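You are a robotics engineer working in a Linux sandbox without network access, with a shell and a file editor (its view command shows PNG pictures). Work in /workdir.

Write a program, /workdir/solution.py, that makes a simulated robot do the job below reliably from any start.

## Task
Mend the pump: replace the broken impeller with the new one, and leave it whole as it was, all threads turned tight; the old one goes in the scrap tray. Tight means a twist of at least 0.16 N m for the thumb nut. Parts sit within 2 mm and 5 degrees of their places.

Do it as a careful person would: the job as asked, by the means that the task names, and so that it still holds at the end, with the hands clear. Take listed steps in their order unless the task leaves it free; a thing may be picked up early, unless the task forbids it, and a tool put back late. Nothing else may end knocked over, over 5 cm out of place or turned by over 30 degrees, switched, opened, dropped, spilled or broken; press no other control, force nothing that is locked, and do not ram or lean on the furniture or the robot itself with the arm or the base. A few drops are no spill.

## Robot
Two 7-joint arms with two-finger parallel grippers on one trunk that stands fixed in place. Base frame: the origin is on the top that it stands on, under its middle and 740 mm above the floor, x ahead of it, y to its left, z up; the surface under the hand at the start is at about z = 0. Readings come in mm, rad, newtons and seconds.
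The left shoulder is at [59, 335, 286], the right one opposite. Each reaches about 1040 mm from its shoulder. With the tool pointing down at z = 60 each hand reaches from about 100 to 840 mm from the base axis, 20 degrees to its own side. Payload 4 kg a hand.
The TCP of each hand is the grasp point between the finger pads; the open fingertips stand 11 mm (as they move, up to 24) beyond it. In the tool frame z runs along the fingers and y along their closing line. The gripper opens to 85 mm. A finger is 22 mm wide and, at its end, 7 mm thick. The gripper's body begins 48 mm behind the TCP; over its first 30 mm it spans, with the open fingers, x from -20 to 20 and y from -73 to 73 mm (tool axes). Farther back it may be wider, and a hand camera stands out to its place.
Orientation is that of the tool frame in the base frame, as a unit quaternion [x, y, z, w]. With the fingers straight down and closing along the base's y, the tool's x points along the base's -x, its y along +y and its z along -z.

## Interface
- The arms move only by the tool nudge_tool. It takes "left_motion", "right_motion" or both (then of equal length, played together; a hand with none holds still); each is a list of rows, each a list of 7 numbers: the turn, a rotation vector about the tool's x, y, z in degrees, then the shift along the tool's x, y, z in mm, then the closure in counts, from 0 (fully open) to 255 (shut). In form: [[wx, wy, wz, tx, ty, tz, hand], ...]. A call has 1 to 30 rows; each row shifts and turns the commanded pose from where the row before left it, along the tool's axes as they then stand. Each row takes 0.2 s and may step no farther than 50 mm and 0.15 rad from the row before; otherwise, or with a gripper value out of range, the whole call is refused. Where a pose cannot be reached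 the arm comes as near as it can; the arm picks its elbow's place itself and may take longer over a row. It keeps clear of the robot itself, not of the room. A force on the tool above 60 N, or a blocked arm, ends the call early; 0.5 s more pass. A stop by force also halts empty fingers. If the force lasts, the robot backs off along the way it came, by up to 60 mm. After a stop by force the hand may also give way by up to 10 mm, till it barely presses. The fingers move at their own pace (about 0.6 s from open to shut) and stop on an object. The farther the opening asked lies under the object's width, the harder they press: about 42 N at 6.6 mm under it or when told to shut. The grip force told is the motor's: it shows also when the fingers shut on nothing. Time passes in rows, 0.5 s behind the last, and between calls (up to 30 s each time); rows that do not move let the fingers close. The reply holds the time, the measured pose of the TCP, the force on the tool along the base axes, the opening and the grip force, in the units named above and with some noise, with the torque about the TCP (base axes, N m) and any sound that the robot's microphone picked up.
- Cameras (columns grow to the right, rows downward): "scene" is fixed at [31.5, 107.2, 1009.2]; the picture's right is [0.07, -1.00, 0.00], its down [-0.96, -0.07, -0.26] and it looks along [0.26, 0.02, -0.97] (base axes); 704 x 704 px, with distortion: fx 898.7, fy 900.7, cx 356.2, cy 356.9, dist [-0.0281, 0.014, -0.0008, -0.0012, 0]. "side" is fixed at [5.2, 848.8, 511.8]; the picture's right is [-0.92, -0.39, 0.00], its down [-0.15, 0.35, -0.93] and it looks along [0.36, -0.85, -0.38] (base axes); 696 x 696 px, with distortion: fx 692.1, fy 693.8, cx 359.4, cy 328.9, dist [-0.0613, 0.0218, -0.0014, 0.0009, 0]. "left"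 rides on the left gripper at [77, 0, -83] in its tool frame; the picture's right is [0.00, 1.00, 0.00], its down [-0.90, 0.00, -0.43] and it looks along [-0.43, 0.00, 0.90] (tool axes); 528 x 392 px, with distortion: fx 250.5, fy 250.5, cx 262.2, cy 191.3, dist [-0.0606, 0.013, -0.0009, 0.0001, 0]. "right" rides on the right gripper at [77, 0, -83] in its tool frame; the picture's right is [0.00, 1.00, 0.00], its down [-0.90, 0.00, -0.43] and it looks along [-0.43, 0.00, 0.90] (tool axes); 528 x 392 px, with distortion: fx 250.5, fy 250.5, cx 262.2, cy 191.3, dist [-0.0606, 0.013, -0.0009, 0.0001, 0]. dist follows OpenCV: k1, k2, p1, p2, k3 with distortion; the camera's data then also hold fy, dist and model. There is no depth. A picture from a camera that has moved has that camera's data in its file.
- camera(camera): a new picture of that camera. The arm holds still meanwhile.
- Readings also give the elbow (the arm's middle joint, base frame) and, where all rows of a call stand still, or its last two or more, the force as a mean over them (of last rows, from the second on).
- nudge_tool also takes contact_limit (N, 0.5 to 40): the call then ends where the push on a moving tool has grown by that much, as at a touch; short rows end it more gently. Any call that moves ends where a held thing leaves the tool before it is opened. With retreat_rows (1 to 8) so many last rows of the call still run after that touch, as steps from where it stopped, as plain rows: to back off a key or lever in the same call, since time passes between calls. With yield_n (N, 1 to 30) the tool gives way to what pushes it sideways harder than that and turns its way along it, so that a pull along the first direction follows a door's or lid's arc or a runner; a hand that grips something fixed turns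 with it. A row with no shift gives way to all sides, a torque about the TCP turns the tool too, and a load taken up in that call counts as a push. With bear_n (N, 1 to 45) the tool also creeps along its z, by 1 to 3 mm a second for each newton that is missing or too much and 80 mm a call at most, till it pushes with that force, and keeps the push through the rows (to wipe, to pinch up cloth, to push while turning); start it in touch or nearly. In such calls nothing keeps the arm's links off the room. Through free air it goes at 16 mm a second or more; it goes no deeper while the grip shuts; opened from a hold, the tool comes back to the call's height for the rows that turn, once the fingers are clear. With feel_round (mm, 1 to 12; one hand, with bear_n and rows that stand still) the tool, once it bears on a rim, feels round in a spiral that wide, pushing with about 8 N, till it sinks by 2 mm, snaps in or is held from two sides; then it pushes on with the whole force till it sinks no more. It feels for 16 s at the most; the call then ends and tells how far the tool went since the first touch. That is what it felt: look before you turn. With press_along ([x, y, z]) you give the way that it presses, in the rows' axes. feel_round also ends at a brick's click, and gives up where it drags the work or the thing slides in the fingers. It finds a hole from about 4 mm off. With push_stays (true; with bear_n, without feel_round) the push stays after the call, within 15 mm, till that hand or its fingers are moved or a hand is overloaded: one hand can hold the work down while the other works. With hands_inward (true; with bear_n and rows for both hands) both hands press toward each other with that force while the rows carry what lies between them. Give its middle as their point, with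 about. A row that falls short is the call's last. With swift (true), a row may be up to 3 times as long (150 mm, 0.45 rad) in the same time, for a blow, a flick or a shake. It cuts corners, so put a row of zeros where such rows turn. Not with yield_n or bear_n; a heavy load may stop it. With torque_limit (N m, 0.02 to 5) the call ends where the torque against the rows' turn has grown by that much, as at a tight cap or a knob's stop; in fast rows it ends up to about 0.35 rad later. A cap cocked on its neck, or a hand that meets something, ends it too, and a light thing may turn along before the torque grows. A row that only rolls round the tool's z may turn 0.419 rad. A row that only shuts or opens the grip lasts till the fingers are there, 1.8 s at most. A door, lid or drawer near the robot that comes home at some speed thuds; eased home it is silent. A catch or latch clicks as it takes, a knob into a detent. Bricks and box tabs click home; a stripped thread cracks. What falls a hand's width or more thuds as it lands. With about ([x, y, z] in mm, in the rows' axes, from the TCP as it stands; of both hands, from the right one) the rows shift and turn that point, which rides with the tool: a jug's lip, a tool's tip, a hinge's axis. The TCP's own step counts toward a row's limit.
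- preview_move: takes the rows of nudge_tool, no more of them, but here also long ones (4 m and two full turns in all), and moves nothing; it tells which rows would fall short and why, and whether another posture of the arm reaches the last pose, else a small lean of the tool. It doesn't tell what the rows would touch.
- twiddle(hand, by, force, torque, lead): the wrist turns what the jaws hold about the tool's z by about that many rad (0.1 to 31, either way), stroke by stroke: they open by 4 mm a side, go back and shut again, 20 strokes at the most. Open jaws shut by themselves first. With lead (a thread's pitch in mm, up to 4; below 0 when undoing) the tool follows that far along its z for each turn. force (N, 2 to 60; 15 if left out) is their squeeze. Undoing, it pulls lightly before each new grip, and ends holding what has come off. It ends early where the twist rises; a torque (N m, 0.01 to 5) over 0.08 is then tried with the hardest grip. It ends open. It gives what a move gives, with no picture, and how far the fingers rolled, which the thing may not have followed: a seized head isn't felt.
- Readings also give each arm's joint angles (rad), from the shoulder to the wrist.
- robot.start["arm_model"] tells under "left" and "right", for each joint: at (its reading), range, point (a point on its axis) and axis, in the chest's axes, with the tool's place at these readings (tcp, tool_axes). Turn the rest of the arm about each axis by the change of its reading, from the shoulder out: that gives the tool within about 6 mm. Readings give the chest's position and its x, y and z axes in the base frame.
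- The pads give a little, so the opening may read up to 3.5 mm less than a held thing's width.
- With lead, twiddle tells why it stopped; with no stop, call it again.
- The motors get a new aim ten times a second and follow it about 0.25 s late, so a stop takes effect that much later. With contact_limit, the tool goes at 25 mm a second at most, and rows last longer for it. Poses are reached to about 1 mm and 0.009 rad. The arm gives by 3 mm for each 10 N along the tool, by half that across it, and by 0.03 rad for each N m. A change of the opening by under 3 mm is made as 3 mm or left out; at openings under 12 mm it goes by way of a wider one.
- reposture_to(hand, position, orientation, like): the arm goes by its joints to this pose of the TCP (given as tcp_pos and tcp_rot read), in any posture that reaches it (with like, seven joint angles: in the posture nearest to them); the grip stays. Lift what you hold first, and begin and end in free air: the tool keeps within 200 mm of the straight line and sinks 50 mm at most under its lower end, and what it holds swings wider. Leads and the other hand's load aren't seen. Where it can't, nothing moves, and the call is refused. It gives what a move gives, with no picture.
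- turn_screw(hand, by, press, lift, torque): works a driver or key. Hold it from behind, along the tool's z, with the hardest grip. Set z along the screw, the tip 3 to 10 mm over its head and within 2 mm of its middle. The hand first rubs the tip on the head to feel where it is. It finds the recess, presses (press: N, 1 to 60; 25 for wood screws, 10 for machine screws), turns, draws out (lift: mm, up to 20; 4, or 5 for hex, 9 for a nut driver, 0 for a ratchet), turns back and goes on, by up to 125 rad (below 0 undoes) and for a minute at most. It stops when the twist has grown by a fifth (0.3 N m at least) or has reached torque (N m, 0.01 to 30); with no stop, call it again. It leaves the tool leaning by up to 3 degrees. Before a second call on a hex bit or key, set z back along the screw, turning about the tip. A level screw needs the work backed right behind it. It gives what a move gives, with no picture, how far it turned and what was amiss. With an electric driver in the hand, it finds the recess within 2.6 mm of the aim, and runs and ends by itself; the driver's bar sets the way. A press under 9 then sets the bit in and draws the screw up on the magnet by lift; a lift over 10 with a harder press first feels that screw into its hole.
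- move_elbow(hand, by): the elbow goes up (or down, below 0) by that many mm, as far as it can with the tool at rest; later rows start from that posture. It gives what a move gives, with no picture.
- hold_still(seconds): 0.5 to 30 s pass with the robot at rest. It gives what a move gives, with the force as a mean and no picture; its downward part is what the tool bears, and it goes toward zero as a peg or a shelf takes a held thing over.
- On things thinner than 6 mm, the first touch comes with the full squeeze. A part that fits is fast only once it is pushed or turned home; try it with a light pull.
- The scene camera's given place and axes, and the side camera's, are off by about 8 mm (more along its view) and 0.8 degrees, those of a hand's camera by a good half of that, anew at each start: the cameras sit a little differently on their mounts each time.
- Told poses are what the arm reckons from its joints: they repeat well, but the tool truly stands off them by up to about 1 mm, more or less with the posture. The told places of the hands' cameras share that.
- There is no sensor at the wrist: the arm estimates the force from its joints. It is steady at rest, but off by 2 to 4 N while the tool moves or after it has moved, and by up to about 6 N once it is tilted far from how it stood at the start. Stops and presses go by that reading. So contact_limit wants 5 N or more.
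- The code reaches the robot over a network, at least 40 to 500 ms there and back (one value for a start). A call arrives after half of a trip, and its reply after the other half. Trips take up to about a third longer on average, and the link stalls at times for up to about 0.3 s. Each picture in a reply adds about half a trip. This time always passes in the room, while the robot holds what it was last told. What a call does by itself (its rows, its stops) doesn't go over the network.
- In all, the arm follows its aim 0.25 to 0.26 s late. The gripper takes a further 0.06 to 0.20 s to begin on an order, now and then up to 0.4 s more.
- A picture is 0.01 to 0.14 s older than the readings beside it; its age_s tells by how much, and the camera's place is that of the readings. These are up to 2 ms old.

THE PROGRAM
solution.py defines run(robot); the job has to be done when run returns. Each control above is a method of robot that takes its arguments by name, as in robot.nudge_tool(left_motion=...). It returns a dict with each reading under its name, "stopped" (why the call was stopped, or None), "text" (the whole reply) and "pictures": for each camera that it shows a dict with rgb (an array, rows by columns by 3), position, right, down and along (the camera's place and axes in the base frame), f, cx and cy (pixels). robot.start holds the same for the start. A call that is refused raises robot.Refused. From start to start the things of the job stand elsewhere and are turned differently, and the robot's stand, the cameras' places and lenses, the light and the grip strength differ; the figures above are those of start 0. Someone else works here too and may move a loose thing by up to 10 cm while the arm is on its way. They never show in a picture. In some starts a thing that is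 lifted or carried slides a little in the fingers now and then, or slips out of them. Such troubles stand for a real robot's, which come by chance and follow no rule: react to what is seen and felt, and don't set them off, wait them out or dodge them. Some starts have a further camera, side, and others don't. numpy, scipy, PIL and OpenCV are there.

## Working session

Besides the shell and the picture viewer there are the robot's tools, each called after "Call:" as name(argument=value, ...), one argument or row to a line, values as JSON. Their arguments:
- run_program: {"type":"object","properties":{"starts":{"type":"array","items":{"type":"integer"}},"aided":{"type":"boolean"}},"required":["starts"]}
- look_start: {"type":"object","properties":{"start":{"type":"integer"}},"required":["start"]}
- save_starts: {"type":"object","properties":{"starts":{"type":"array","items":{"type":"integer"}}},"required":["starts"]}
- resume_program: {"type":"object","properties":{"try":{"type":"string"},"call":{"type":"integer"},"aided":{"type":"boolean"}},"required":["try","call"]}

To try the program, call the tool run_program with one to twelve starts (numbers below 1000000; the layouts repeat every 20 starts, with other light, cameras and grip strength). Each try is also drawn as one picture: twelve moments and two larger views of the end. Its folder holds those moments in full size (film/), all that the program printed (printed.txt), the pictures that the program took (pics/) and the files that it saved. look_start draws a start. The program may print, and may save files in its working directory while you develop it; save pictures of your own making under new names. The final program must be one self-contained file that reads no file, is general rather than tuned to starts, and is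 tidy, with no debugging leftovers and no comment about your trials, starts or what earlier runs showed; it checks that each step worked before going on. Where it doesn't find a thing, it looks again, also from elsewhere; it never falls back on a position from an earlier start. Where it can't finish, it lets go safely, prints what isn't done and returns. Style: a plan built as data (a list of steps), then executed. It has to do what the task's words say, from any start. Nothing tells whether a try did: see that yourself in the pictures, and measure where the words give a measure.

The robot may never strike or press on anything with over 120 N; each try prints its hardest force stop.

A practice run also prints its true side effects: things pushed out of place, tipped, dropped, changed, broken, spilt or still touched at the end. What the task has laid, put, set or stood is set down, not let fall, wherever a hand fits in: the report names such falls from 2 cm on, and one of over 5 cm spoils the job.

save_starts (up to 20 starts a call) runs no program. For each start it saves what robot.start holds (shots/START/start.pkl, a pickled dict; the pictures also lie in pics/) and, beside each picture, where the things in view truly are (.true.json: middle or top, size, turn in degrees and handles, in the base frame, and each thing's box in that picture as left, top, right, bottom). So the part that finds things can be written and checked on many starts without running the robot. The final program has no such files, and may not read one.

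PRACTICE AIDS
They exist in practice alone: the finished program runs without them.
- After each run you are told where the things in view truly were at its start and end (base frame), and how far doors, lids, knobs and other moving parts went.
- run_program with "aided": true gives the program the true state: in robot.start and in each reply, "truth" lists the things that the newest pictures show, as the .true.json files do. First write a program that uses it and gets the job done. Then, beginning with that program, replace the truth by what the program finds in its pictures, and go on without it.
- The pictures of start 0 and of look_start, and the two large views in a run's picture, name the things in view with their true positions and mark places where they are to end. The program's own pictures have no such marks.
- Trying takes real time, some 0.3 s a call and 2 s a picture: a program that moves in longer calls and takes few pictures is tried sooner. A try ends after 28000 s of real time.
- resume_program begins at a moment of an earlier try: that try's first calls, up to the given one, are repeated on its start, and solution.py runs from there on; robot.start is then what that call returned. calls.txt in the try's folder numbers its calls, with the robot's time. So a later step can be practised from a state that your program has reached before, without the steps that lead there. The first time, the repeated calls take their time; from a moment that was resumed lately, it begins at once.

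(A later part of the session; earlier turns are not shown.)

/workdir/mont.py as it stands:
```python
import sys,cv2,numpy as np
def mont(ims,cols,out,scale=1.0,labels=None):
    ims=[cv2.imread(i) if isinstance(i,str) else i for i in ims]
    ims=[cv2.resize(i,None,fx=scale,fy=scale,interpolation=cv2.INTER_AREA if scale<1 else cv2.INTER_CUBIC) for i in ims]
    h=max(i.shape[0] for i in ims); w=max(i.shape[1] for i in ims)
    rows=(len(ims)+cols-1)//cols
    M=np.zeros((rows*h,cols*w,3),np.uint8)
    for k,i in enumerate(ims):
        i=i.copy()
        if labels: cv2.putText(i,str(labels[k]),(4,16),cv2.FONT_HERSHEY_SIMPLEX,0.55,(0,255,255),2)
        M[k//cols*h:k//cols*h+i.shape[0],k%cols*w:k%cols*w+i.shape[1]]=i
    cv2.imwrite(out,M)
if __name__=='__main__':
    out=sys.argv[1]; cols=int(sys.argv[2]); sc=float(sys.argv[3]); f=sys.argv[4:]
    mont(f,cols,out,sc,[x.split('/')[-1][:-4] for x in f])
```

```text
truly, at the start (base frame, mm): pump motor middle [171.0, -6.0, 61.0], turned -120.0 degrees; new impeller middle [312.0, -222.0, 8.0], turned 69.0 degrees; pump housing middle [162.0, -20.0, 97.0], turned -120.0 degrees; clamp ring middle [176.0, 4.0, 116.0], turned -120.0 degrees; lock cap middle [171.0, -6.0, 94.0], turned -120.0 degrees; thumb nut middle [196.0, -50.0, 123.0], turned -120.0 degrees; thumb nut middle [196.0, 38.0, 123.0], turned -120.0 degrees; thumb nut middle [120.0, -6.0, 123.0], turned -120.0 degrees; broken impeller middle [171.0, -6.0, 79.0], turned -120.0 degrees; scrap tray top [351.0, 55.0, 4.0], turned 81.0 degrees; pump leaflet middle [589.0, 140.0, 133.0], turned -90.0 degrees; small tier middle [310.0, 195.0, 12.0], turned -90.0 degrees; crown middle [415.0, 190.0, 9.0], turned -90.0 degrees; scrap tray middle [351.0, 55.0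, 11.0], turned 81.0 degrees; switch knob middle [220.0, 215.0, 9.0], turned -20.0 degrees; large tier middle [400.0, 310.0, 13.0], turned -90.0 degrees
truly, at the end (base frame, mm): pump motor middle [171.0, -6.0, 61.0], turned -120.0 degrees; new impeller middle [165.0, -3.0, 135.0], turned -14.0 degrees; pump housing middle [162.0, -20.0, 97.0], turned -120.0 degrees; clamp ring middle [176.0, 4.0, 116.0], turned -120.0 degrees; thumb nut middle [196.0, -50.0, 123.0], turned -120.0 degrees; thumb nut middle [196.0, 38.0, 123.0], turned -120.0 degrees; thumb nut middle [120.0, -6.0, 123.0], turned -120.0 degrees; scrap tray top [351.0, 55.0, 4.0], turned 81.0 degrees; wheel disc middle [290.0, -395.0, 16.0], turned 14.0 degrees; scrap tray middle [351.0, 55.0, 11.0], turned 81.0 degrees; wheel stand middle [531.0, -410.0, 50.0], turned 0.0 degrees; prize wheel leaflet middle [675.0, -187.0, 133.0], turned 0.0 degrees; fountain base middle [338.0, 490.0, 40.0], turned -90.0 degrees; auger middle [230.0, 640.0, 79.0], turned -70.0 degrees; medium tier middle [253.0, 320.0, 13.0], turned -90.0 degrees; auger nut middle [215.0, 570.0, 12.0], turned -90.0 degrees
[ 1.09  0.2  -0.17  1.97  0.03  0.98 -0.41] 
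calib      t=28.2 p=[171.   -5.7 215. ] yaw=-194.6 lean=-0.1 F=[ 0.3  0.9 -1.4] w=85.3 ff=0.0 q=[ 1.22  0.2  -0.02  1.96  0.01  0.99 -1.5 ] 
grasp -81.0 0 [ 312.   -222.     29.13]
over       t=39.1 p=[ 312.4 -222.7  118.4] yaw=-81.0 lean=0.2 F=[1.1 2.6 2.8] w=69.9 ff=0.0 q=[ 0.37  0.26 -0.04  2.32  0.02  0.57  1.31] 
grip       t=44.6 p=[ 312.1 -221.6   28.5] yaw=-80.9 lean=0.2 F=[0.5 2.3 2.8] w=45.9 ff=29.9 q=[ 0.39  0.54 -0.02  2.41  0.05  0.19  1.27] 
  inhand held [-0.3 -0.2 20.5] yaw 149.9 tilt 1 w 45.9
  inhand held [-0.2  0.2 20.9] yaw 149.9 tilt 1 w 45.9
  inhand held [-0.3 -0.  20.4] yaw 149.9 tilt 1 w 45.9
  inhand held [-0.5 -0.6 20.6] yaw 149.9 tilt 0 w 45.9
  inhand held [-0.4 -0.8 20.4] yaw 150.2 tilt 1 w 45.9
STOP stopped in row 8 (right hand): the force on the tool changed by as much as was asked; the commanded pose now lies on the row's line, as far along as the tool got
down       t=56.6 p=[ 311.6 -221.2   28.5] yaw=-80.8 lean=0.2 F=[0.5 1.3 1.1] w=45.9 ff=29.9 q=[ 0.38  0.54 -0.03  2.41  0.1   0.2   1.23] 
  MOVED put new impeller [312.0, -224.0, 18.0] 69.0 -> [312.0, -221.0, 8.0] 69.0 0
  inhand held [ 0.4 -0.5 20.6] yaw 149.8 tilt 0 w 45.9
  inhand held [-0.5  0.3 21.2] yaw 149.7 tilt 1 w 45.9
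  inhand held [-0.   0.4 25.1] yaw 149.9 tilt 0 w 45.9
  inhand held [-0.9  0.3 25.1] yaw 149.9 tilt 0 w 45.9
  inhand held [ 0.   0.  25.5] yaw 149.9 tilt 0 w 45.9
STOP stopped in row 6 (right hand): the force on the tool changed by as much as was asked; the commanded pose now lies on the row's line, as far along as the tool got
down       t=71.7 p=[ 312.1 -222.6   33.1] yaw=-80.9 lean=-0.0 F=[0.6 2.7 0.4] w=45.9 ff=30.1 q=[ 0.36  0.53 -0.05  2.41  0.12  0.21  1.21] 
  MOVED put new impeller [311.0, -224.0, 12.0] 69.0 -> [312.0, -222.0, 8.0] 69.0 0
  inhand held [-0.3 -0.4 24.9] yaw 149.9 tilt 0 w 45.9
  inhand held [-0.5 -0.4 24.6] yaw 149.9 tilt 0 w 45.9
  inhand held [-0.4 -0.2 25.1] yaw 150.0 tilt 0 w 45.9
STOP stopped in row 7 (right hand): the held thing left the tool; the commanded pose is now the measured one
  MOVED held new impeller [310.0, -223.0, 190.0] 69.0 -> [165.0, -3.0, 135.0] -14.0 0
  inhand held [ 239.7 -111.7  -96.8] yaw 67.1 tilt 0 w 0.0
down       t=87.8 p=[ 311.6 -221.6   24.8] yaw=-81.1 lean=-0.2 F=[0.6 1.7 2.3] w=0.0 ff=24.3 q=[ 0.35  0.56 -0.07  2.42  0.2   0.17  1.12] 
  inhand end [ 238.5 -110.8   79.7] yaw 67.0 tilt 0 w 0.0
real 72.91099834442139 start 1798397417.314815

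start 7: the program ran to its end; ended at 91 s after 69 calls; force stops 0; side effects: none; picture: runs/016_start7/film.png
truly, at the start (base frame, mm): pump motor middle [187.0, -55.0, 61.0], turned -85.0 degrees; new impeller middle [264.0, -204.0, 8.0], turned 101.0 degrees; pump housing middle [189.0, -72.0, 97.0], turned -85.0 degrees; clamp ring middle [186.0, -44.0, 116.0], turned -85.0 degrees; lock cap middle [187.0, -55.0, 94.0], turned -85.0 degrees; thumb nut middle [234.0, -77.0, 123.0], turned -85.0 degrees; thumb nut middle [183.0, -5.0, 123.0], turned -85.0 degrees; thumb nut middle [146.0, -85.0, 123.0], turned -85.0 degrees; broken impeller middle [187.0, -55.0, 79.0], turned -85.0 degrees; scrap tray top [345.0, 28.0, 4.0], turned -90.0 degrees; pump leaflet middle [589.0, 140.0, 133.0], turned -90.0 degrees; crown middle [415.0, 190.0, 9.0], turned -90.0 degrees; scrap tray middle [345.0, 28.0, 11.0], turned -90.0 degrees; small tier middle [310.0, 195.0, 12.0], turned -90.0 degrees; wheel disc middle [290.0, -395.0, 16.0], turned 14.0 degrees; large tier middle [400.0, 310.0, 13.0], turned -90.0 degrees
truly, at the end (base frame, mm): pump motor middle [187.0, -55.0, 61.0], turned -85.0 degrees; new impeller middle [264.0, -203.0, 8.0], turned 101.0 degrees; coin trap middle [187.0, -55.0, 86.0], turned -85.0 degrees; pump housing middle [189.0, -72.0, 97.0], turned -85.0 degrees; clamp ring middle [186.0, -44.0, 116.0], turned -85.0 degrees; lock cap middle [187.0, -55.0, 94.0], turned -85.0 degrees; thumb nut middle [234.0, -77.0, 123.0], turned -85.0 degrees; thumb nut middle [183.0, -5.0, 123.0], turned -85.0 degrees; thumb nut middle [146.0, -85.0, 123.0], turned -85.0 degrees; broken impeller middle [187.0, -55.0, 79.0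], turned -85.0 degrees; scrap tray top [345.0, 28.0, 4.0], turned -90.0 degrees; wheel disc middle [290.0, -395.0, 16.0], turned 14.0 degrees; scrap tray middle [345.0, 28.0, 11.0], turned -90.0 degrees; wheel stand middle [531.0, -410.0, 50.0], turned 0.0 degrees; fountain base middle [337.0, 490.0, 40.0], turned -90.0 degrees; auger middle [230.0, 640.0, 79.0], turned -70.0 degrees
2 -55.  215.3] yaw=-194.9 lean=0.2 F=[0.6 0.5 0.4] w=85.2 ff=0.1 q=[ 0.92  0.12 -0.23  2.06  0.03  0.97 -1.43] 
grasp -109.0 5 [ 264.6  -202.26   29.05]
over       t=41.1 p=[ 266.8 -195.1  118.7] yaw=-109.1 lean=5.0 F=[ 1.2 -1.4  0.7] w=70.4 ff=0.1 q=[ 0.49  0.26 -0.17  2.33  0.15  0.64  0.46] 
grip       t=46.6 p=[ 264.9 -202.2   28.9] yaw=-108.9 lean=4.9 F=[-0.1 -0.5 -0.2] w=46.0 ff=33.0 q=[ 0.61  0.54 -0.02  2.45  0.3   0.23  0.32] 
  inhand held [-0.2 -0.4 21. ] yaw 209.9 tilt 0 w 46.0
  inhand held [ 0.3 -0.8 21. ] yaw 209.9 tilt 1 w 46.0
  inhand held [ 0.4 -0.6 20.8] yaw 210.0 tilt 1 w 46.0
  inhand held [-0.  -0.4 20.5] yaw 210.0 tilt 1 w 46.0
  inhand held [-0.  -0.4 20.2] yaw 209.9 tilt 1 w 46.0
STOP stopped in row 9 (right hand): the force on the tool changed by as much as was asked; the commanded pose now lies on the row's line, as far along as the tool got
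down       t=57.7 p=[ 264.8 -202.6   29. ] yaw=-109.0 lean=5.0 F=[ 0.6 -0.5  1.7] w=46.0 ff=32.6 q=[ 0.59  0.54 -0.04  2.45  0.32  0.24  0.3 ] 
  MOVED put new impeller [264.0, -205.0, 17.0] 101.0 -> [264.0, -204.0, 8.0] 101.0 0
  inhand held [ 0.1 -0.  21.3] yaw 210.0 tilt 1 w 46.0
  inhand held [ 0.6 -0.1 20.7] yaw 210.0 tilt 1 w 46.0
  inhand held [ 1.1 -0.2 20.8] yaw 210.0 tilt 1 w 46.0
  inhand held [ 0.3 -0.5 21.1] yaw 210.0 tilt 1 w 46.0
  inhand held [ 0.  -0.3 20.5] yaw 210.0 tilt 1 w 46.0
STOP stopped in row 8 (right hand): the force on the tool changed by as much as was asked; the commanded pose now lies on the row's line, as far along as the tool got
down       t=71.9 p=[ 264.8 -202.    29.1] yaw=-109.0 lean=5.1 F=[ 0.  -1.   1.1] w=46.0 ff=32.4 q=[ 0.56  0.54 -0.07  2.45  0.37  0.25  0.25] 
  MOVED put new impeller [264.0, -205.0, 17.0] 101.0 -> [264.0, -203.0, 8.0] 101.0 0
  inhand held [ 0.6 -0.4 21.2] yaw 210.0 tilt 1 w 46.0
  inhand held [ 0.3 -0.1 21. ] yaw 210.0 tilt 1 w 46.0
  inhand held [ 0.6 -0.2 21.7] yaw 210.1 tilt 1 w 46.0
  inhand held [ 0.8 -0.  21.7] yaw 210.1 tilt 1 w 46.0
  inhand held [-0.1 -0.  21.4] yaw 210.0 tilt 0 w 46.0
STOP stopped in row 7 (right hand): the force on the tool changed by as much as was asked; the commanded pose now lies on the row's line, as far along as the tool got
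down       t=87.3 p=[ 265.  -202.2   29.1] yaw=-108.9 lean=4.9 F=[ 0.2 -1.   2.7] w=46.0 ff=32.8 q=[ 0.53  0.54 -0.11  2.45  0.43  0.25  0.19] 
  MOVED put new impeller [265.0, -203.0, 15.0] 101.0 -> [264.0, -203.0, 8.0] 101.0 0
real 77.7702944278717 start 1798397410.3119261

start 10: the program ran to its end; ended at 92 s after 69 calls; force stops 0; side effects: none; picture: runs/016_start10/film.png
truly, at the start (base frame, mm): pump motor middle [282.0, -60.0, 61.0], turned -78.0 degrees; new impeller middle [142.0, -153.0, 8.0], turned 59.0 degrees; pump housing middle [285.0, -76.0, 97.0], turned -78.0 degrees; clamp ring middle [279.0, -49.0, 116.0], turned -78.0 degrees; lock cap middle [282.0, -60.0, 94.0], turned -78.0 degrees; thumb nut middle [330.0, -76.0, 123.0], turned -78.0 degrees; thumb nut middle [271.0, -10.0, 123.0], turned -78.0 degrees; thumb nut middle [244.0, -94.0, 123.0], turned -78.0 degrees; broken impeller middle [282.0, -60.0, 79.0], turned -78.0 degrees; scrap tray top [255.0, 100.0, 4.0], turned -90.0 degrees; pump leaflet middle [589.0, 140.0, 133.0], turned -90.0 degrees; crown middle [415.0, 190.0, 9.0], turned -90.0 degrees; prize wheel leaflet middle [675.0, -187.0, 133.0], turned 0.0 degrees; small tier middle [310.0, 195.0, 12.0], turned -90.0 degrees; wheel stand middle [531.0, -410.0, 50.0], turned 0.0 degrees; scrap tray middle [255.0, 100.0, 11.0], turned -90.0 degrees
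truly, at the end (base frame, mm): pump motor middle [282.0, -60.0, 61.0], turned -78.0 degrees; new impeller middle [142.0, -151.0, 8.0], turned 59.0 degrees; coin trap middle [282.0, -60.0, 86.0], turned -78.0 degrees; pump housing middle [285.0, -76.0, 97.0], turned -78.0 degrees; clamp ring middle [279.0, -49.0, 116.0], turned -78.0 degrees; lock cap middle [282.0, -60.0, 94.0], turned -78.0 degrees; thumb nut middle [330.0, -76.0, 123.0], turned -78.0 degrees; thumb nut middle [271.0, -10.0, 123.0], turned -78.0 degrees; thumb nut middle [244.0, -94.0, 123.0], turned -78.0 degrees; broken impeller middle [282.0, -60.0, 79.0], turned -78.0 degrees; scrap tray top [255.0, 100.0, 4.0], turned -90.0 degrees; scrap tray middle [255.0, 100.0, 11.0], turned -90.0 degrees; wheel disc middle [290.0, -395.0, 16.0], turned 14.0 degrees; fountain base middle [338.0, 490.0, 40.0], turned -90.0 degrees; auger middle [230.0, 640.0, 79.0], turned -70.0 degrees; medium tier middle [253.0, 320.0, 13.0], turned -90.0 degrees
[282.1 -60.  215.1] yaw=-195.3 lean=-0.3 F=[ 0.4 -0.5  0.1] w=85.3 ff=0.0 q=[ 0.96  0.21  0.09  1.94 -0.02  0.99 -1.13] 
grasp -91.0 15 [ 142.1  -147.53   28.41]
over       t=43.3 p=[ 142.7 -124.7  115.8] yaw=-90.6 lean=15.1 F=[ 0.6 -0.3  1.3] w=69.9 ff=0.0 q=[ 1.09  0.34 -0.23  2.27  0.19  0.81  0.08] 
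grip       t=49.2 p=[ 142.  -146.9   29. ] yaw=-90.8 lean=15.0 F=[-0.3 -0.8  2. ] w=46.0 ff=34.6 q=[ 1.18  0.58 -0.12  2.41  0.34  0.43 -0.06] 
  inhand held [-0.4  0.  21.9] yaw 149.8 tilt 1 w 46.0
  inhand held [-0.1  0.1 21.8] yaw 149.9 tilt 1 w 46.0
  inhand held [ 0.2  0.3 21.8] yaw 149.3 tilt 0 w 46.0
  inhand held [-0.1 -0.1 21.6] yaw 149.3 tilt 0 w 46.0
  inhand held [ 0.6 -0.2 21. ] yaw 149.9 tilt 1 w 46.0
STOP stopped in row 8 (right hand): the force on the tool changed by as much as was asked; the commanded pose now lies on the row's line, as far along as the tool got
down       t=59.7 p=[ 142.3 -147.1   28.5] yaw=-91.2 lean=15.0 F=[-0.2 -0.5  2.7] w=46.0 ff=34.8 q=[ 1.14  0.59 -0.15  2.41  0.36  0.43 -0.08] 
  MOVED put new impeller [142.0, -154.0, 15.0] 59.0 -> [142.0, -153.0, 8.0] 58.0 0
  inhand held [-0.5 -0.1 21.4] yaw 149.2 tilt 0 w 46.0
  inhand held [ 0.1 -0.4 21.1] yaw 150.0 tilt 0 w 46.0
  inhand held [-0.3 -0.3 21.6] yaw 150.2 tilt 0 w 46.0
  inhand held [ 0.6 -0.4 21. ] yaw 150.0 tilt 0 w 46.0
  inhand held [ 0.1 -0.1 21.7] yaw 150.0 tilt 0 w 46.0
STOP stopped in row 7 (right hand): the force on the tool changed by as much as was asked; the commanded pose now lies on the row's line, as far along as the tool got
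down       t=74.5 p=[ 142.3 -147.1   28.8] yaw=-91.0 lean=15.0 F=[ 0.2 -0.6  2.6] w=46.0 ff=35.1 q=[ 1.14  0.59 -0.16  2.41  0.38  0.43 -0.1 ] 
  MOVED put new impeller [143.0, -152.0, 15.0] 59.0 -> [142.0, -153.0, 8.0] 59.0 0
  inhand held [ 0.6 -0.3 21.3] yaw 150.0 tilt 0 w 46.0
  inhand held [ 0.9  0.5 21.7] yaw 150.0 tilt 0 w 46.0
  inhand held [ 1.5 -0.2 25.3] yaw 149.8 tilt 0 w 46.0
  inhand held [ 1.7 -0.8 24.1] yaw 149.8 tilt 0 w 46.0
  inhand held [ 2.2  0.4 24.4] yaw 149.8 tilt 0 w 46.0
STOP stopped in row 5 (right hand): the force on the tool changed by as much as was asked; the commanded pose now lies on the row's line, as far along as the tool got
down       t=88.7 p=[ 141.8 -146.6   32.7] yaw=-90.8 lean=15.0 F=[0.7 0.8 1.6] w=46.0 ff=34.5 q=[ 1.11  0.58 -0.19  2.4   0.39  0.46 -0.1 ] 
  MOVED put new impeller [141.0, -152.0, 13.0] 59.0 -> [142.0, -151.0, 8.0] 59.0 0
real 76.19193840026855 start 1798397417.033699

start 11: the program ran to its end; ended at 127 s after 74 calls; force stops 0; side effects: none; picture: runs/016_start11/film.png
truly, at the start (base frame, mm): pump motor middle [367.0, -189.0, 61.0], turned -90.0 degrees; new impeller middle [116.0, -210.0, 8.0], turned -139.0 degrees; coin trap middle [367.0, -189.0, 86.0], turned -90.0 degrees; pump housing middle [367.0, -206.0, 97.0], turned -90.0 degrees; clamp ring middle [367.0, -178.0, 116.0], turned -90.0 degrees; lock cap middle [367.0, -189.0, 94.0], turned -90.0 degrees; thumb nut middle [411.0, -215.0, 123.0], turned -90.0 degrees; thumb nut middle [367.0, -138.0, 123.0], turned -90.0 degrees; thumb nut middle [323.0, -215.0, 123.0], turned -90.0 degrees; broken impeller middle [367.0, -189.0, 79.0], turned -90.0 degrees; scrap tray top [146.0, -77.0, 4.0], turned -138.0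 degrees; pump leaflet middle [589.0, 90.0, 133.0], turned -90.0 degrees; wheel disc middle [290.0, -445.0, 16.0], turned 14.0 degrees; pointer post middle [450.0, -580.0, 30.0], turned 0.0 degrees; wheel stand middle [531.0, -460.0, 50.0], turned 0.0 degrees; pointer middle [325.0, -580.0, 5.0], turned 6.0 degrees
truly, at the end (base frame, mm): pump motor middle [367.0, -189.0, 61.0], turned -90.0 degrees; new impeller middle [58.0, -215.0, 8.0], turned -134.0 degrees; coin trap middle [367.0, -189.0, 86.0], turned -90.0 degrees; pump housing middle [367.0, -206.0, 97.0], turned -90.0 degrees; clamp ring middle [367.0, -178.0, 116.0], turned -90.0 degrees; lock cap middle [367.0, -189.0, 94.0], turned -90.0 degrees; thumb nut middle [411.0, -215.0, 123.0], turned -90.0 degrees; thumb nut middle [367.0, -138.0, 123.0], turned -90.0 degrees; thumb nut middle [323.0, -215.0, 123.0], turned -90.0 degrees; broken impeller middle [367.0, -189.0, 79.0], turned -90.0 degrees; scrap tray top [146.0, -77.0, 4.0], turned -138.0 degrees; scrap tray middle [146.0, -77.0, 11.0], turned -138.0 degrees; auger middle [230.0, 590.0, 79.0], turned -70.0 degrees; wheel disc middle [290.0, -445.0, 16.0], turned 14.0 degrees; fountain base middle [338.0, 440.0, 40.0], turned -90.0 degrees; auger nut middle [215.0, 520.0, 12.0], turned -90.0 degrees
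5  0.2   0.93 -0.21] 
  MOVED near new impeller [116.0, -210.0, 8.0] -139.0 -> [58.0, -214.0, 8.0] -134.0 0
grasp -104.0 30 [  60.56 -203.75   26.3 ]
over       t=59.1 p=[  71.4 -160.3  103.9] yaw=-104.1 lean=30.4 F=[0.1 0.5 2. ] w=70.0 ff=0.0 q=[ 1.06  0.55 -0.47  2.22  0.16  0.96 -0.34] 
grip       t=65.6 p=[  60.6 -203.    26.5] yaw=-104.2 lean=30.1 F=[ 0.  -0.1  0.8] w=46.1 ff=38.7 q=[ 1.16  0.74 -0.36  2.4   0.28  0.58 -0.45] 
  inhand held [-0.5  0.2 21.7] yaw 330.2 tilt 1 w 46.1
  inhand held [-0.4  0.2 21.3] yaw 330.2 tilt 1 w 46.1
  inhand held [-0.9 -0.4 21.2] yaw 330.2 tilt 1 w 46.1
  inhand held [-0.2  0.2 21.4] yaw 330.2 tilt 1 w 46.1
  inhand held [-0.4 -0.  21.1] yaw 330.2 tilt 1 w 46.1
STOP stopped in row 8 (right hand): the force on the tool changed by as much as was asked; the commanded pose now lies on the row's line, as far along as the tool got
down       t=81.0 p=[  60.3 -203.2   26.1] yaw=-104.2 lean=30.1 F=[-0.8 -0.5  0.2] w=46.1 ff=38.8 q=[ 1.15  0.74 -0.38  2.4   0.3   0.58 -0.47] 
  MOVED put new impeller [57.0, -215.0, 17.0] -134.0 -> [58.0, -214.0, 8.0] -134.0 0
  inhand held [-0.5  0.3 21.2] yaw 330.2 tilt 0 w 46.1
  inhand held [-0.8 -0.3 21.3] yaw 330.2 tilt 0 w 46.1
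  inhand held [-0.7 -0.7 20.8] yaw 330.3 tilt 0 w 46.1
  inhand held [ 0.1  0.2 21.2] yaw 330.2 tilt 0 w 46.1
  inhand held [-0.6  0.3 21.6] yaw 330.2 tilt 0 w 46.1
STOP stopped in row 8 (right hand): the force on the tool changed by as much as was asked; the commanded pose now lies on the row's line, as far along as the tool got
down       t=101.7 p=[  61.5 -203.9   26.2] yaw=-104.3 lean=30.2 F=[-1.2  1.9  0.5] w=46.1 ff=38.2 q=[ 1.14  0.75 -0.39  2.4   0.31  0.58 -0.49] 
  MOVED put new impeller [58.0, -214.0, 16.0] -134.0 -> [58.0, -215.0, 8.0] -134.0 0
  inhand held [-0.4 -0.9 21.4] yaw 330.3 tilt 0 w 46.1
  inhand held [ 0.   0.2 21.9] yaw 330.2 tilt 0 w 46.1
  inhand held [-0.1 -0.6 21.5] yaw 330.0 tilt 1 w 46.1
  inhand held [-0.8  0.5 20.6] yaw 330.2 tilt 1 w 46.1
  inhand held [-0.2 -0.5 21.4] yaw 330.1 tilt 0 w 46.1
STOP stopped in row 8 (right hand): the force on the tool changed by as much as was asked; the commanded pose now lies on the row's line, as far along as the tool got
down       t=121.5 p=[  61.  -204.1   26.4] yaw=-103.8 lean=30.3 F=[0.  1.6 1.5] w=46.1 ff=38.6 q=[ 1.13  0.75 -0.4   2.4   0.33  0.59 -0.5 ] 
  MOVED put new impeller [59.0, -215.0, 15.0] -134.0 -> [58.0, -215.0, 8.0] -134.0 0
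real 101.49836826324463 start 1798397384.4681888

start 12: the program ran to its end; ended at 113 s after 69 calls; force stops 0; side effects: none; picture: runs/016_start12/film.png
truly, at the start (base frame, mm): pump motor middle [364.0, -69.0, 61.0], turned -91.0 degrees; new impeller middle [182.0, -3.0, 8.0], turned 6.0 degrees; coin trap middle [364.0, -69.0, 86.0], turned -91.0 degrees; pump housing middle [364.0, -85.0, 97.0], turned -91.0 degrees; clamp ring middle [364.0, -57.0, 116.0], turned -91.0 degrees; lock cap middle [364.0, -69.0, 94.0], turned -91.0 degrees; thumb nut middle [408.0, -95.0, 123.0], turned -91.0 degrees; thumb nut middle [364.0, -18.0, 123.0], turned -91.0 degrees; thumb nut middle [319.0, -94.0, 123.0], turned -91.0 degrees; broken impeller middle [364.0, -69.0, 79.0], turned -91.0 degrees; scrap tray top [193.0, 115.0, 4.0], turned -107.0 degrees; pump leaflet middle [589.0, 140.0, 133.0], turned -90.0 degrees; crown middle [415.0, 190.0, 9.0], turned -90.0 degrees; wheel stand middle [531.0, -410.0, 50.0], turned 0.0 degrees; small tier middle [310.0, 195.0, 12.0], turned -90.0 degrees; wheel disc middle [290.0, -395.0, 16.0], turned 14.0 degrees
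truly, at the end (base frame, mm): pump motor middle [364.0, -69.0, 61.0], turned -91.0 degrees; new impeller middle [183.0, -4.0, 8.0], turned 6.0 degrees; coin trap middle [364.0, -69.0, 86.0], turned -91.0 degrees; pump housing middle [364.0, -85.0, 97.0], turned -91.0 degrees; clamp ring middle [364.0, -57.0, 116.0], turned -91.0 degrees; thumb nut middle [408.0, -95.0, 123.0], turned -91.0 degrees; thumb nut middle [364.0, -18.0, 123.0], turned -91.0 degrees; thumb nut middle [319.0, -94.0, 123.0], turned -91.0 degrees; scrap tray top [193.0, 115.0, 4.0], turned -107.0 degrees; scrap tray middle [193.0, 115.0, 11.0], turned -107.0 degrees; switch knob middle [220.0, 215.0, 9.0], turned -20.0 degrees; small tier middle [310.0, 195.0, 12.0], turned -90.0 degrees; crown middle [415.0, 190.0, 9.0], turned -90.0 degrees; medium tier middle [253.0, 320.0, 13.0], turned -90.0 degrees; fountain base middle [338.0, 490.0, 40.0], turned -90.0 degrees; auger middle [230.0, 640.0, 79.0], turned -70.0 degrees
.08  1.79 -0.04  1.04  0.2 ] 
calib      t=35.8 p=[363.7 -69.7 214.3] yaw=-195.3 lean=0.0 F=[-2.3  0.9  0. ] w=85.1 ff=0.1 q=[ 0.92  0.32  0.28  1.81 -0.1   1.03 -0.87] 
grasp -84.0 0 [182.    -3.    29.13]
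over       t=48.8 p=[181.4  -3.4 118.2] yaw=-84.0 lean=0.2 F=[ 0.3  0.3 -0.5] w=69.9 ff=0.1 q=[ 1.09  0.39 -0.16  2.09  0.1   0.67  0.36] 
grip       t=55.9 p=[182.7  -2.2  29.6] yaw=-84.1 lean=0.1 F=[-2.1  0.1  1. ] w=46.0 ff=43.6 q=[ 1.12  0.61 -0.11  2.17  0.16  0.38  0.3 ] 
  inhand held [-0.8  0.3 21.6] yaw 90.1 tilt 1 w 46.0
  inhand held [-0.8  0.6 21. ] yaw 91.0 tilt 1 w 46.0
  inhand held [-1.1  0.  21.6] yaw 90.2 tilt 1 w 46.0
  inhand held [-1.2  0.1 21.3] yaw 91.0 tilt 1 w 46.0
  inhand held [-0.1  1.  21.2] yaw 91.0 tilt 1 w 46.0
STOP stopped in row 8 (right hand): the force on the tool changed by as much as was asked; the commanded pose now lies on the row's line, as far along as the tool got
down       t=70.2 p=[181.6  -3.5  29.8] yaw=-84.0 lean=-0.1 F=[-0.7  2.   1.2] w=46.0 ff=43.7 q=[ 1.13  0.6  -0.1   2.18  0.16  0.37  0.31] 
  MOVED put new impeller [182.0, -3.0, 16.0] 7.0 -> [182.0, -4.0, 8.0] 7.0 0
  inhand held [-0.6  0.3 21.8] yaw 91.0 tilt 1 w 46.0
  inhand held [-1.   0.8 22.3] yaw 91.0 tilt 0 w 46.0
  inhand held [ 0.2  0.3 20.5] yaw 91.0 tilt 0 w 46.0
  inhand held [-0.4  0.4 21.5] yaw 91.0 tilt 1 w 46.0
  inhand held [ 0.1 -0.2 21.2] yaw 90.2 tilt 0 w 46.0
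STOP stopped in row 9 (right hand): the force on the tool changed by as much as was asked; the commanded pose now lies on the row's line, as far along as the tool got
down       t=89.1 p=[181.7  -2.7  29.6] yaw=-84.2 lean=-0.2 F=[-2.2  1.8 -0.2] w=46.0 ff=43.7 q=[ 1.13  0.61 -0.11  2.18  0.18  0.37  0.29] 
  MOVED put new impeller [181.0, -3.0, 16.0] 6.0 -> [182.0, -3.0, 8.0] 6.0 0
  inhand held [-0.4  0.3 21.7] yaw 90.2 tilt 1 w 46.0
  inhand held [-0.3  0.8 22.4] yaw 90.2 tilt 1 w 46.0
  inhand held [ 0.1  1.  21.2] yaw 90.2 tilt 1 w 46.0
  inhand held [-1.2  0.6 22. ] yaw 90.1 tilt 1 w 46.0
  inhand held [ 0.   0.6 21.5] yaw 90.0 tilt 1 w 46.0
STOP stopped in row 7 (right hand): the force on the tool changed by as much as was asked; the commanded pose now lies on the row's line, as far along as the tool got
down       t=107.4 p=[183.   -2.6  30. ] yaw=-84.1 lean=-0.1 F=[-1.2  1.6  1.6] w=46.0 ff=43.2 q=[ 1.1   0.61 -0.14  2.17  0.22  0.37  0.25] 
  MOVED put new impeller [182.0, -3.0, 15.0] 6.0 -> [183.0, -4.0, 8.0] 6.0 0
real 91.71499514579773 start 1798397383.0913634

start 18: the program ran to its end; ended at 92 s after 69 calls; force stops 0; side effects: none; picture: runs/016_start18/film.png
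truly, at the start (base frame, mm): pump motor middle [227.0, -100.0, 61.0], turned -63.0 degrees; new impeller middle [391.0, 120.0, 8.0], turned -86.0 degrees; coin trap middle [227.0, -100.0, 86.0], turned -63.0 degrees; pump housing middle [235.0, -115.0, 97.0], turned -63.0 degrees; clamp ring middle [222.0, -90.0, 116.0], turned -63.0 degrees; lock cap middle [227.0, -100.0, 94.0], turned -63.0 degrees; thumb nut middle [278.0, -103.0, 123.0], turned -63.0 degrees; thumb nut middle [204.0, -55.0, 123.0], turned -63.0 degrees; thumb nut middle [199.0, -143.0, 123.0], turned -63.0 degrees; broken impeller middle [227.0, -100.0, 79.0], turned -63.0 degrees; scrap tray top [262.0, 91.0, 4.0], turned -86.0 degrees; pointer post middle [450.0, -530.0, 30.0], turned 0.0 degrees; wheel stand middle [531.0, -410.0, 50.0], turned 0.0 degrees; pump leaflet middle [589.0, 140.0, 133.0], turned -90.0 degrees; pointer middle [325.0, -530.0, 5.0], turned 6.0 degrees; wheel disc middle [290.0, -395.0, 16.0], turned 14.0 degrees
truly, at the end (base frame, mm): pump motor middle [227.0, -100.0, 61.0], turned -63.0 degrees; new impeller middle [392.0, 121.0, 8.0], turned -86.0 degrees; coin trap middle [227.0, -100.0, 86.0], turned -63.0 degrees; pump housing middle [235.0, -115.0, 97.0], turned -63.0 degrees; clamp ring middle [222.0, -90.0, 116.0], turned -63.0 degrees; lock cap middle [227.0, -100.0, 94.0], turned -63.0 degrees; thumb nut middle [278.0, -103.0, 123.0], turned -63.0 degrees; thumb nut middle [204.0, -55.0, 123.0], turned -63.0 degrees; thumb nut middle [199.0, -143.0, 123.0], turned -63.0 degrees; broken impeller middle [227.0, -100.0, 79.0], turned -63.0 degrees; scrap tray top [262.0, 91.0, 4.0], turned -86.0 degrees; crown middle [415.0, 190.0, 9.0], turned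 -90.0 degrees; pump leaflet middle [589.0, 140.0, 133.0], turned -90.0 degrees; small tier middle [310.0, 195.0, 12.0], turned -90.0 degrees; scrap tray middle [262.0, 91.0, 11.0], turned -86.0 degrees; large tier middle [400.0, 310.0, 13.0], turned -90.0 degrees
9] 
calib      t=33.6 p=[ 226.8 -100.2  214.1] yaw=-195.4 lean=-0.2 F=[ 0.6 -2.9  0.2] w=85.3 ff=0.0 q=[ 0.67  0.07 -0.29  2.12  0.03  0.95 -1.24] 
grasp -116.0 0 [391.   120.    29.13]
over       t=44.6 p=[391.7 121.  119.2] yaw=-115.9 lean=0.1 F=[ 2.1 -2.5  0.7] w=70.3 ff=0.1 q=[ 0.81  0.78 -0.23  1.34  0.19  1.04  0.04] 
grip       t=49.5 p=[391.2 119.9  29.3] yaw=-115.9 lean=-0.0 F=[-0.2 -2.5  1.2] w=46.0 ff=38.4 q=[ 0.83  0.9  -0.2   1.42  0.22  0.84  0.02] 
  inhand held [-0.  -0.4 21.3] yaw 29.9 tilt 1 w 46.0
  inhand held [ 0.7  0.2 21.3] yaw 29.9 tilt 1 w 46.0
  inhand held [-0.  -0.2 20.9] yaw 29.9 tilt 1 w 46.0
  inhand held [-0.1 -0.3 20.9] yaw 29.9 tilt 1 w 46.0
  inhand held [ 0.1  0.4 25.6] yaw 29.9 tilt 0 w 46.0
STOP stopped in row 4 (right hand): the force on the tool changed by as much as was asked; the commanded pose now lies on the row's line, as far along as the tool got
down       t=60.8 p=[390.6 119.8  33.9] yaw=-115.9 lean=-0.1 F=[ 1.8 -4.   1.7] w=46.0 ff=38.4 q=[ 0.82  0.89 -0.2   1.42  0.21  0.85  0.03] 
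  MOVED put new impeller [391.0, 120.0, 11.0] -86.0 -> [391.0, 120.0, 8.0] -86.0 0
  inhand held [ 0.3  0.2 26. ] yaw 29.9 tilt 0 w 46.0
  inhand held [ 0.2 -0.5 25.9] yaw 29.9 tilt 0 w 46.0
  inhand held [ 0.4 -0.5 25.8] yaw 29.9 tilt 0 w 46.0
  inhand held [ 0.1  0.6 25.9] yaw 29.9 tilt 0 w 46.0
  inhand held [ 0.1 -0.3 25.5] yaw 29.9 tilt 0 w 46.0
STOP stopped in row 5 (right hand): the force on the tool changed by as much as was asked; the commanded pose now lies on the row's line, as far along as the tool got
down       t=74.3 p=[392.8 119.7  33.9] yaw=-115.9 lean=0.1 F=[-0.2 -2.6  1.7] w=46.0 ff=38.9 q=[ 0.81  0.9  -0.22  1.41  0.23  0.86  0.02] 
  MOVED put new impeller [392.0, 120.0, 11.0] -86.0 -> [393.0, 120.0, 8.0] -86.0 0
  inhand held [ 0.8  0.2 25.7] yaw 29.9 tilt 0 w 46.0
  inhand held [ 0.8 -0.4 25.7] yaw 29.9 tilt 0 w 46.0
  inhand held [ 0.7  0.4 25.4] yaw 29.9 tilt 0 w 46.0
  inhand held [ 0.5 -0.2 25.4] yaw 29.9 tilt 0 w 46.0
  inhand held [ 0.5 -0.3 25.9] yaw 29.9 tilt 0 w 46.0
STOP stopped in row 6 (right hand): the force on the tool changed by as much as was asked; the commanded pose now lies on the row's line, as far along as the tool got
down       t=88.3 p=[391.6 120.4  33.7] yaw=-115.9 lean=0.0 F=[ 1.7 -1.5  1.3] w=46.0 ff=39.2 q=[ 0.81  0.9  -0.24  1.41  0.25  0.85  0.  ] 
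  MOVED put new impeller [392.0, 121.0, 12.0] -86.0 -> [392.0, 121.0, 8.0] -86.0 0
real 83.33284020423889 start 1798397382.8963082

start 19: the program ran to its end; ended at 110 s after 69 calls; force stops 0; side effects: none; picture: runs/016_start19/film.png
truly, at the start (base frame, mm): pump motor middle [238.0, -91.0, 61.0], turned -87.0 degrees; new impeller middle [388.0, -56.0, 8.0], turned 111.0 degrees; pump housing middle [239.0, -107.0, 97.0], turned -87.0 degrees; clamp ring middle [237.0, -79.0, 116.0], turned -87.0 degrees; lock cap middle [238.0, -91.0, 94.0], turned -87.0 degrees; thumb nut middle [283.0, -114.0, 123.0], turned -87.0 degrees; thumb nut middle [235.0, -40.0, 123.0], turned -87.0 degrees; thumb nut middle [195.0, -119.0, 123.0], turned -87.0 degrees; broken impeller middle [238.0, -91.0, 79.0], turned -87.0 degrees; scrap tray top [257.0, 62.0, 4.0], turned -96.0 degrees; pointer post middle [450.0, -530.0, 30.0], turned 0.0 degrees; wheel stand middle [531.0, -410.0, 50.0], turned 0.0 degrees; pointer nut middle [580.0, -530.0, 10.0], turned 0.0 degrees; pointer middle [325.0, -530.0, 5.0], turned 6.0 degrees; wheel disc middle [290.0, -395.0, 16.0], turned 14.0 degrees; peg block middle [325.0, -597.0, 11.0], turned 0.0 degrees
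truly, at the end (base frame, mm): pump motor middle [238.0, -91.0, 61.0], turned -87.0 degrees; new impeller middle [388.0, -57.0, 8.0], turned 111.0 degrees; coin trap middle [238.0, -91.0, 86.0], turned -87.0 degrees; pump housing middle [239.0, -107.0, 97.0], turned -87.0 degrees; clamp ring middle [237.0, -79.0, 116.0], turned -87.0 degrees; lock cap middle [238.0, -91.0, 94.0], turned -87.0 degrees; thumb nut middle [283.0, -114.0, 123.0], turned -87.0 degrees; thumb nut middle [235.0, -40.0, 123.0], turned -87.0 degrees; thumb nut middle [195.0, -119.0, 123.0], turned -87.0 degrees; broken impeller middle [238.0, -91.0, 79.0], turned -87.0 degrees; scrap tray top [257.0, 62.0, 4.0], turned -96.0 degrees; scrap tray middle [257.0, 62.0, 11.0], turned -96.0 degrees; pump leaflet middle [589.0, 140.0, 133.0], turned -90.0 degrees; crown middle [415.0, 190.0, 9.0], turned -90.0 degrees; small tier middle [310.0, 195.0, 12.0], turned -90.0 degrees; prize wheel leaflet middle [675.0, -187.0, 133.0], turned 0.0 degrees
-0.1 ] 
calib      t=40.0 p=[238.4 -91.1 215. ] yaw=-194.7 lean=0.1 F=[-0.6  0.5  2.1] w=85.1 ff=0.2 q=[ 0.74  0.1  -0.2   2.08  0.02  0.96 -1.21] 
grasp -99.0 0 [388.   -56.    29.13]
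over       t=51.4 p=[387.9 -56.4 118.8] yaw=-98.8 lean=0.3 F=[0.4 0.1 0.8] w=70.0 ff=0.1 q=[ 0.54  0.53 -0.22  1.84  0.16  0.79  0.58] 
grip       t=57.9 p=[388.3 -55.7  30. ] yaw=-98.8 lean=0.2 F=[1.7 0.3 1.2] w=46.1 ff=37.6 q=[ 0.58  0.7  -0.17  1.91  0.21  0.55  0.52] 
  inhand held [-0.3 -0.3 22. ] yaw 209.8 tilt 0 w 46.1
  inhand held [ 0.1  0.1 22.1] yaw 209.8 tilt 0 w 46.1
  inhand held [-0.7 -0.2 21.8] yaw 209.8 tilt 0 w 46.1
  inhand held [-0.3  0.4 22. ] yaw 209.8 tilt 0 w 46.1
  inhand held [-0.6 -0.1 22.1] yaw 209.9 tilt 0 w 46.1
STOP stopped in row 8 (right hand): the force on the tool changed by as much as was asked; the commanded pose now lies on the row's line, as far along as the tool got
down       t=70.6 p=[387.6 -56.   30. ] yaw=-98.9 lean=0.2 F=[-0.3 -0.6  1.5] w=46.1 ff=37.7 q=[ 0.57  0.7  -0.17  1.91  0.22  0.55  0.52] 
  MOVED put new impeller [388.0, -56.0, 14.0] 111.0 -> [388.0, -56.0, 8.0] 111.0 0
  inhand held [-0.1  0.5 22. ] yaw 209.9 tilt 0 w 46.1
  inhand held [ 0.3  0.1 22.3] yaw 209.9 tilt 0 w 46.1
  inhand held [ 0.1  0.4 22.2] yaw 209.9 tilt 0 w 46.1
  inhand held [-0.1  0.5 21.3] yaw 209.9 tilt 0 w 46.1
  inhand held [-0.2  0.  22.4] yaw 209.9 tilt 0 w 46.1
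STOP stopped in row 9 (right hand): the force on the tool changed by as much as was asked; the commanded pose now lies on the row's line, as far along as the tool got
down       t=89.0 p=[388.6 -56.3  30.1] yaw=-98.9 lean=0.2 F=[ 0.7 -0.4  1.2] w=46.1 ff=37.4 q=[ 0.57  0.7  -0.18  1.91  0.22  0.55  0.52] 
  MOVED put new impeller [388.0, -57.0, 15.0] 111.0 -> [389.0, -56.0, 8.0] 111.0 0
  inhand held [-0.1  0.3 22. ] yaw 209.9 tilt 0 w 46.1
  inhand held [ 0.4  0.  21.6] yaw 209.9 tilt 0 w 46.1
  inhand held [-0.4  0.2 22. ] yaw 209.9 tilt 0 w 46.1
  inhand held [-0.2 -0.2 22.5] yaw 209.9 tilt 0 w 46.1
  inhand held [-0.5  0.1 22.4] yaw 209.9 tilt 0 w 46.1
STOP stopped in row 7 (right hand): the force on the tool changed by as much as was asked; the commanded pose now lies on the row's line, as far along as the tool got
down       t=105.3 p=[387.7 -56.4  30.2] yaw=-99.0 lean=-0.1 F=[0.3 0.3 1.7] w=46.1 ff=37.6 q=[ 0.56  0.7  -0.18  1.91  0.23  0.55  0.52] 
  MOVED put new impeller [387.0, -56.0, 14.0] 111.0 -> [388.0, -57.0, 8.0] 111.0 0
real 91.26714134216309 start 1798397384.6487868
```

```bash
cd /workdir; grep -h "^real" runs/*/printed.txt
```

```text
real 59.75290846824646 start 1798397442.5082881
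real 76.19193840026855 start 1798397417.033699
real 101.49836826324463 start 1798397384.4681888
real 91.71499514579773 start 1798397383.0913634
real 83.33284020423889 start 1798397382.8963082
real 91.26714134216309 start 1798397384.6487868
real 72.44019341468811 start 1798397445.424447
real 41.934325218200684 start 1798397443.549019
real 67.32750082015991 start 1798397438.885309
real 78.4032974243164 start 1798397415.1317098
real 72.91099834442139 start 1798397417.314815
real 77.7702944278717 start 1798397410.3119261
```

```bash
cd /workdir; cat > ds.py <<'E'
import pickle,glob,numpy as np,cv2
from mont import mont
def load(run,s): return pickle.load(open(glob.glob(f'runs/{run}_start{s}/log.pkl')[0],'rb'))
def bgr(e): return np.ascontiguousarray(e['pic']['rgb'][:,:,::-1])
S16=[1,2,3,4,5,6,7,10,11,12,18,19]
E
ls runs/016_start1; du -sh runs; df -h /workdir | tail -1; python - <<'E'
from ds import *
ims=[];lab=[]
for s in [1,2,3,6,11,12]:
    L=load('016',s)
    for e in L[1:5]: ims.append(bgr(e)); lab.append(f"{s} {e['tag']}")
mont(ims,4,'v/a.png',0.8,lab)
print({k:v for k,v in L[1]['pic'].items() if k!='rgb'})
E
```

```text
calls.txt
film
film.png
log.pkl
pics
printed.txt
solution.py
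465M	runs
/dev/vda        252G  2.2G   80G   3% /
{'position': array([ 356.3, -190.9,  424.6]), 'right': array([0.0026, 1.    , 0.0062]), 'down': array([ 0.9956, -0.0031,  0.0935]), 'along': array([ 0.0935,  0.006 , -0.9956]), 'f': 250.5, 'cx': 262.2, 'cy': 191.3, 'fy': 250.5, 'dist': array([-0.0606,  0.013 , -0.0009,  0.0001,  0.    ]), 'model': 'radial', 'age_s': 0.098}
```

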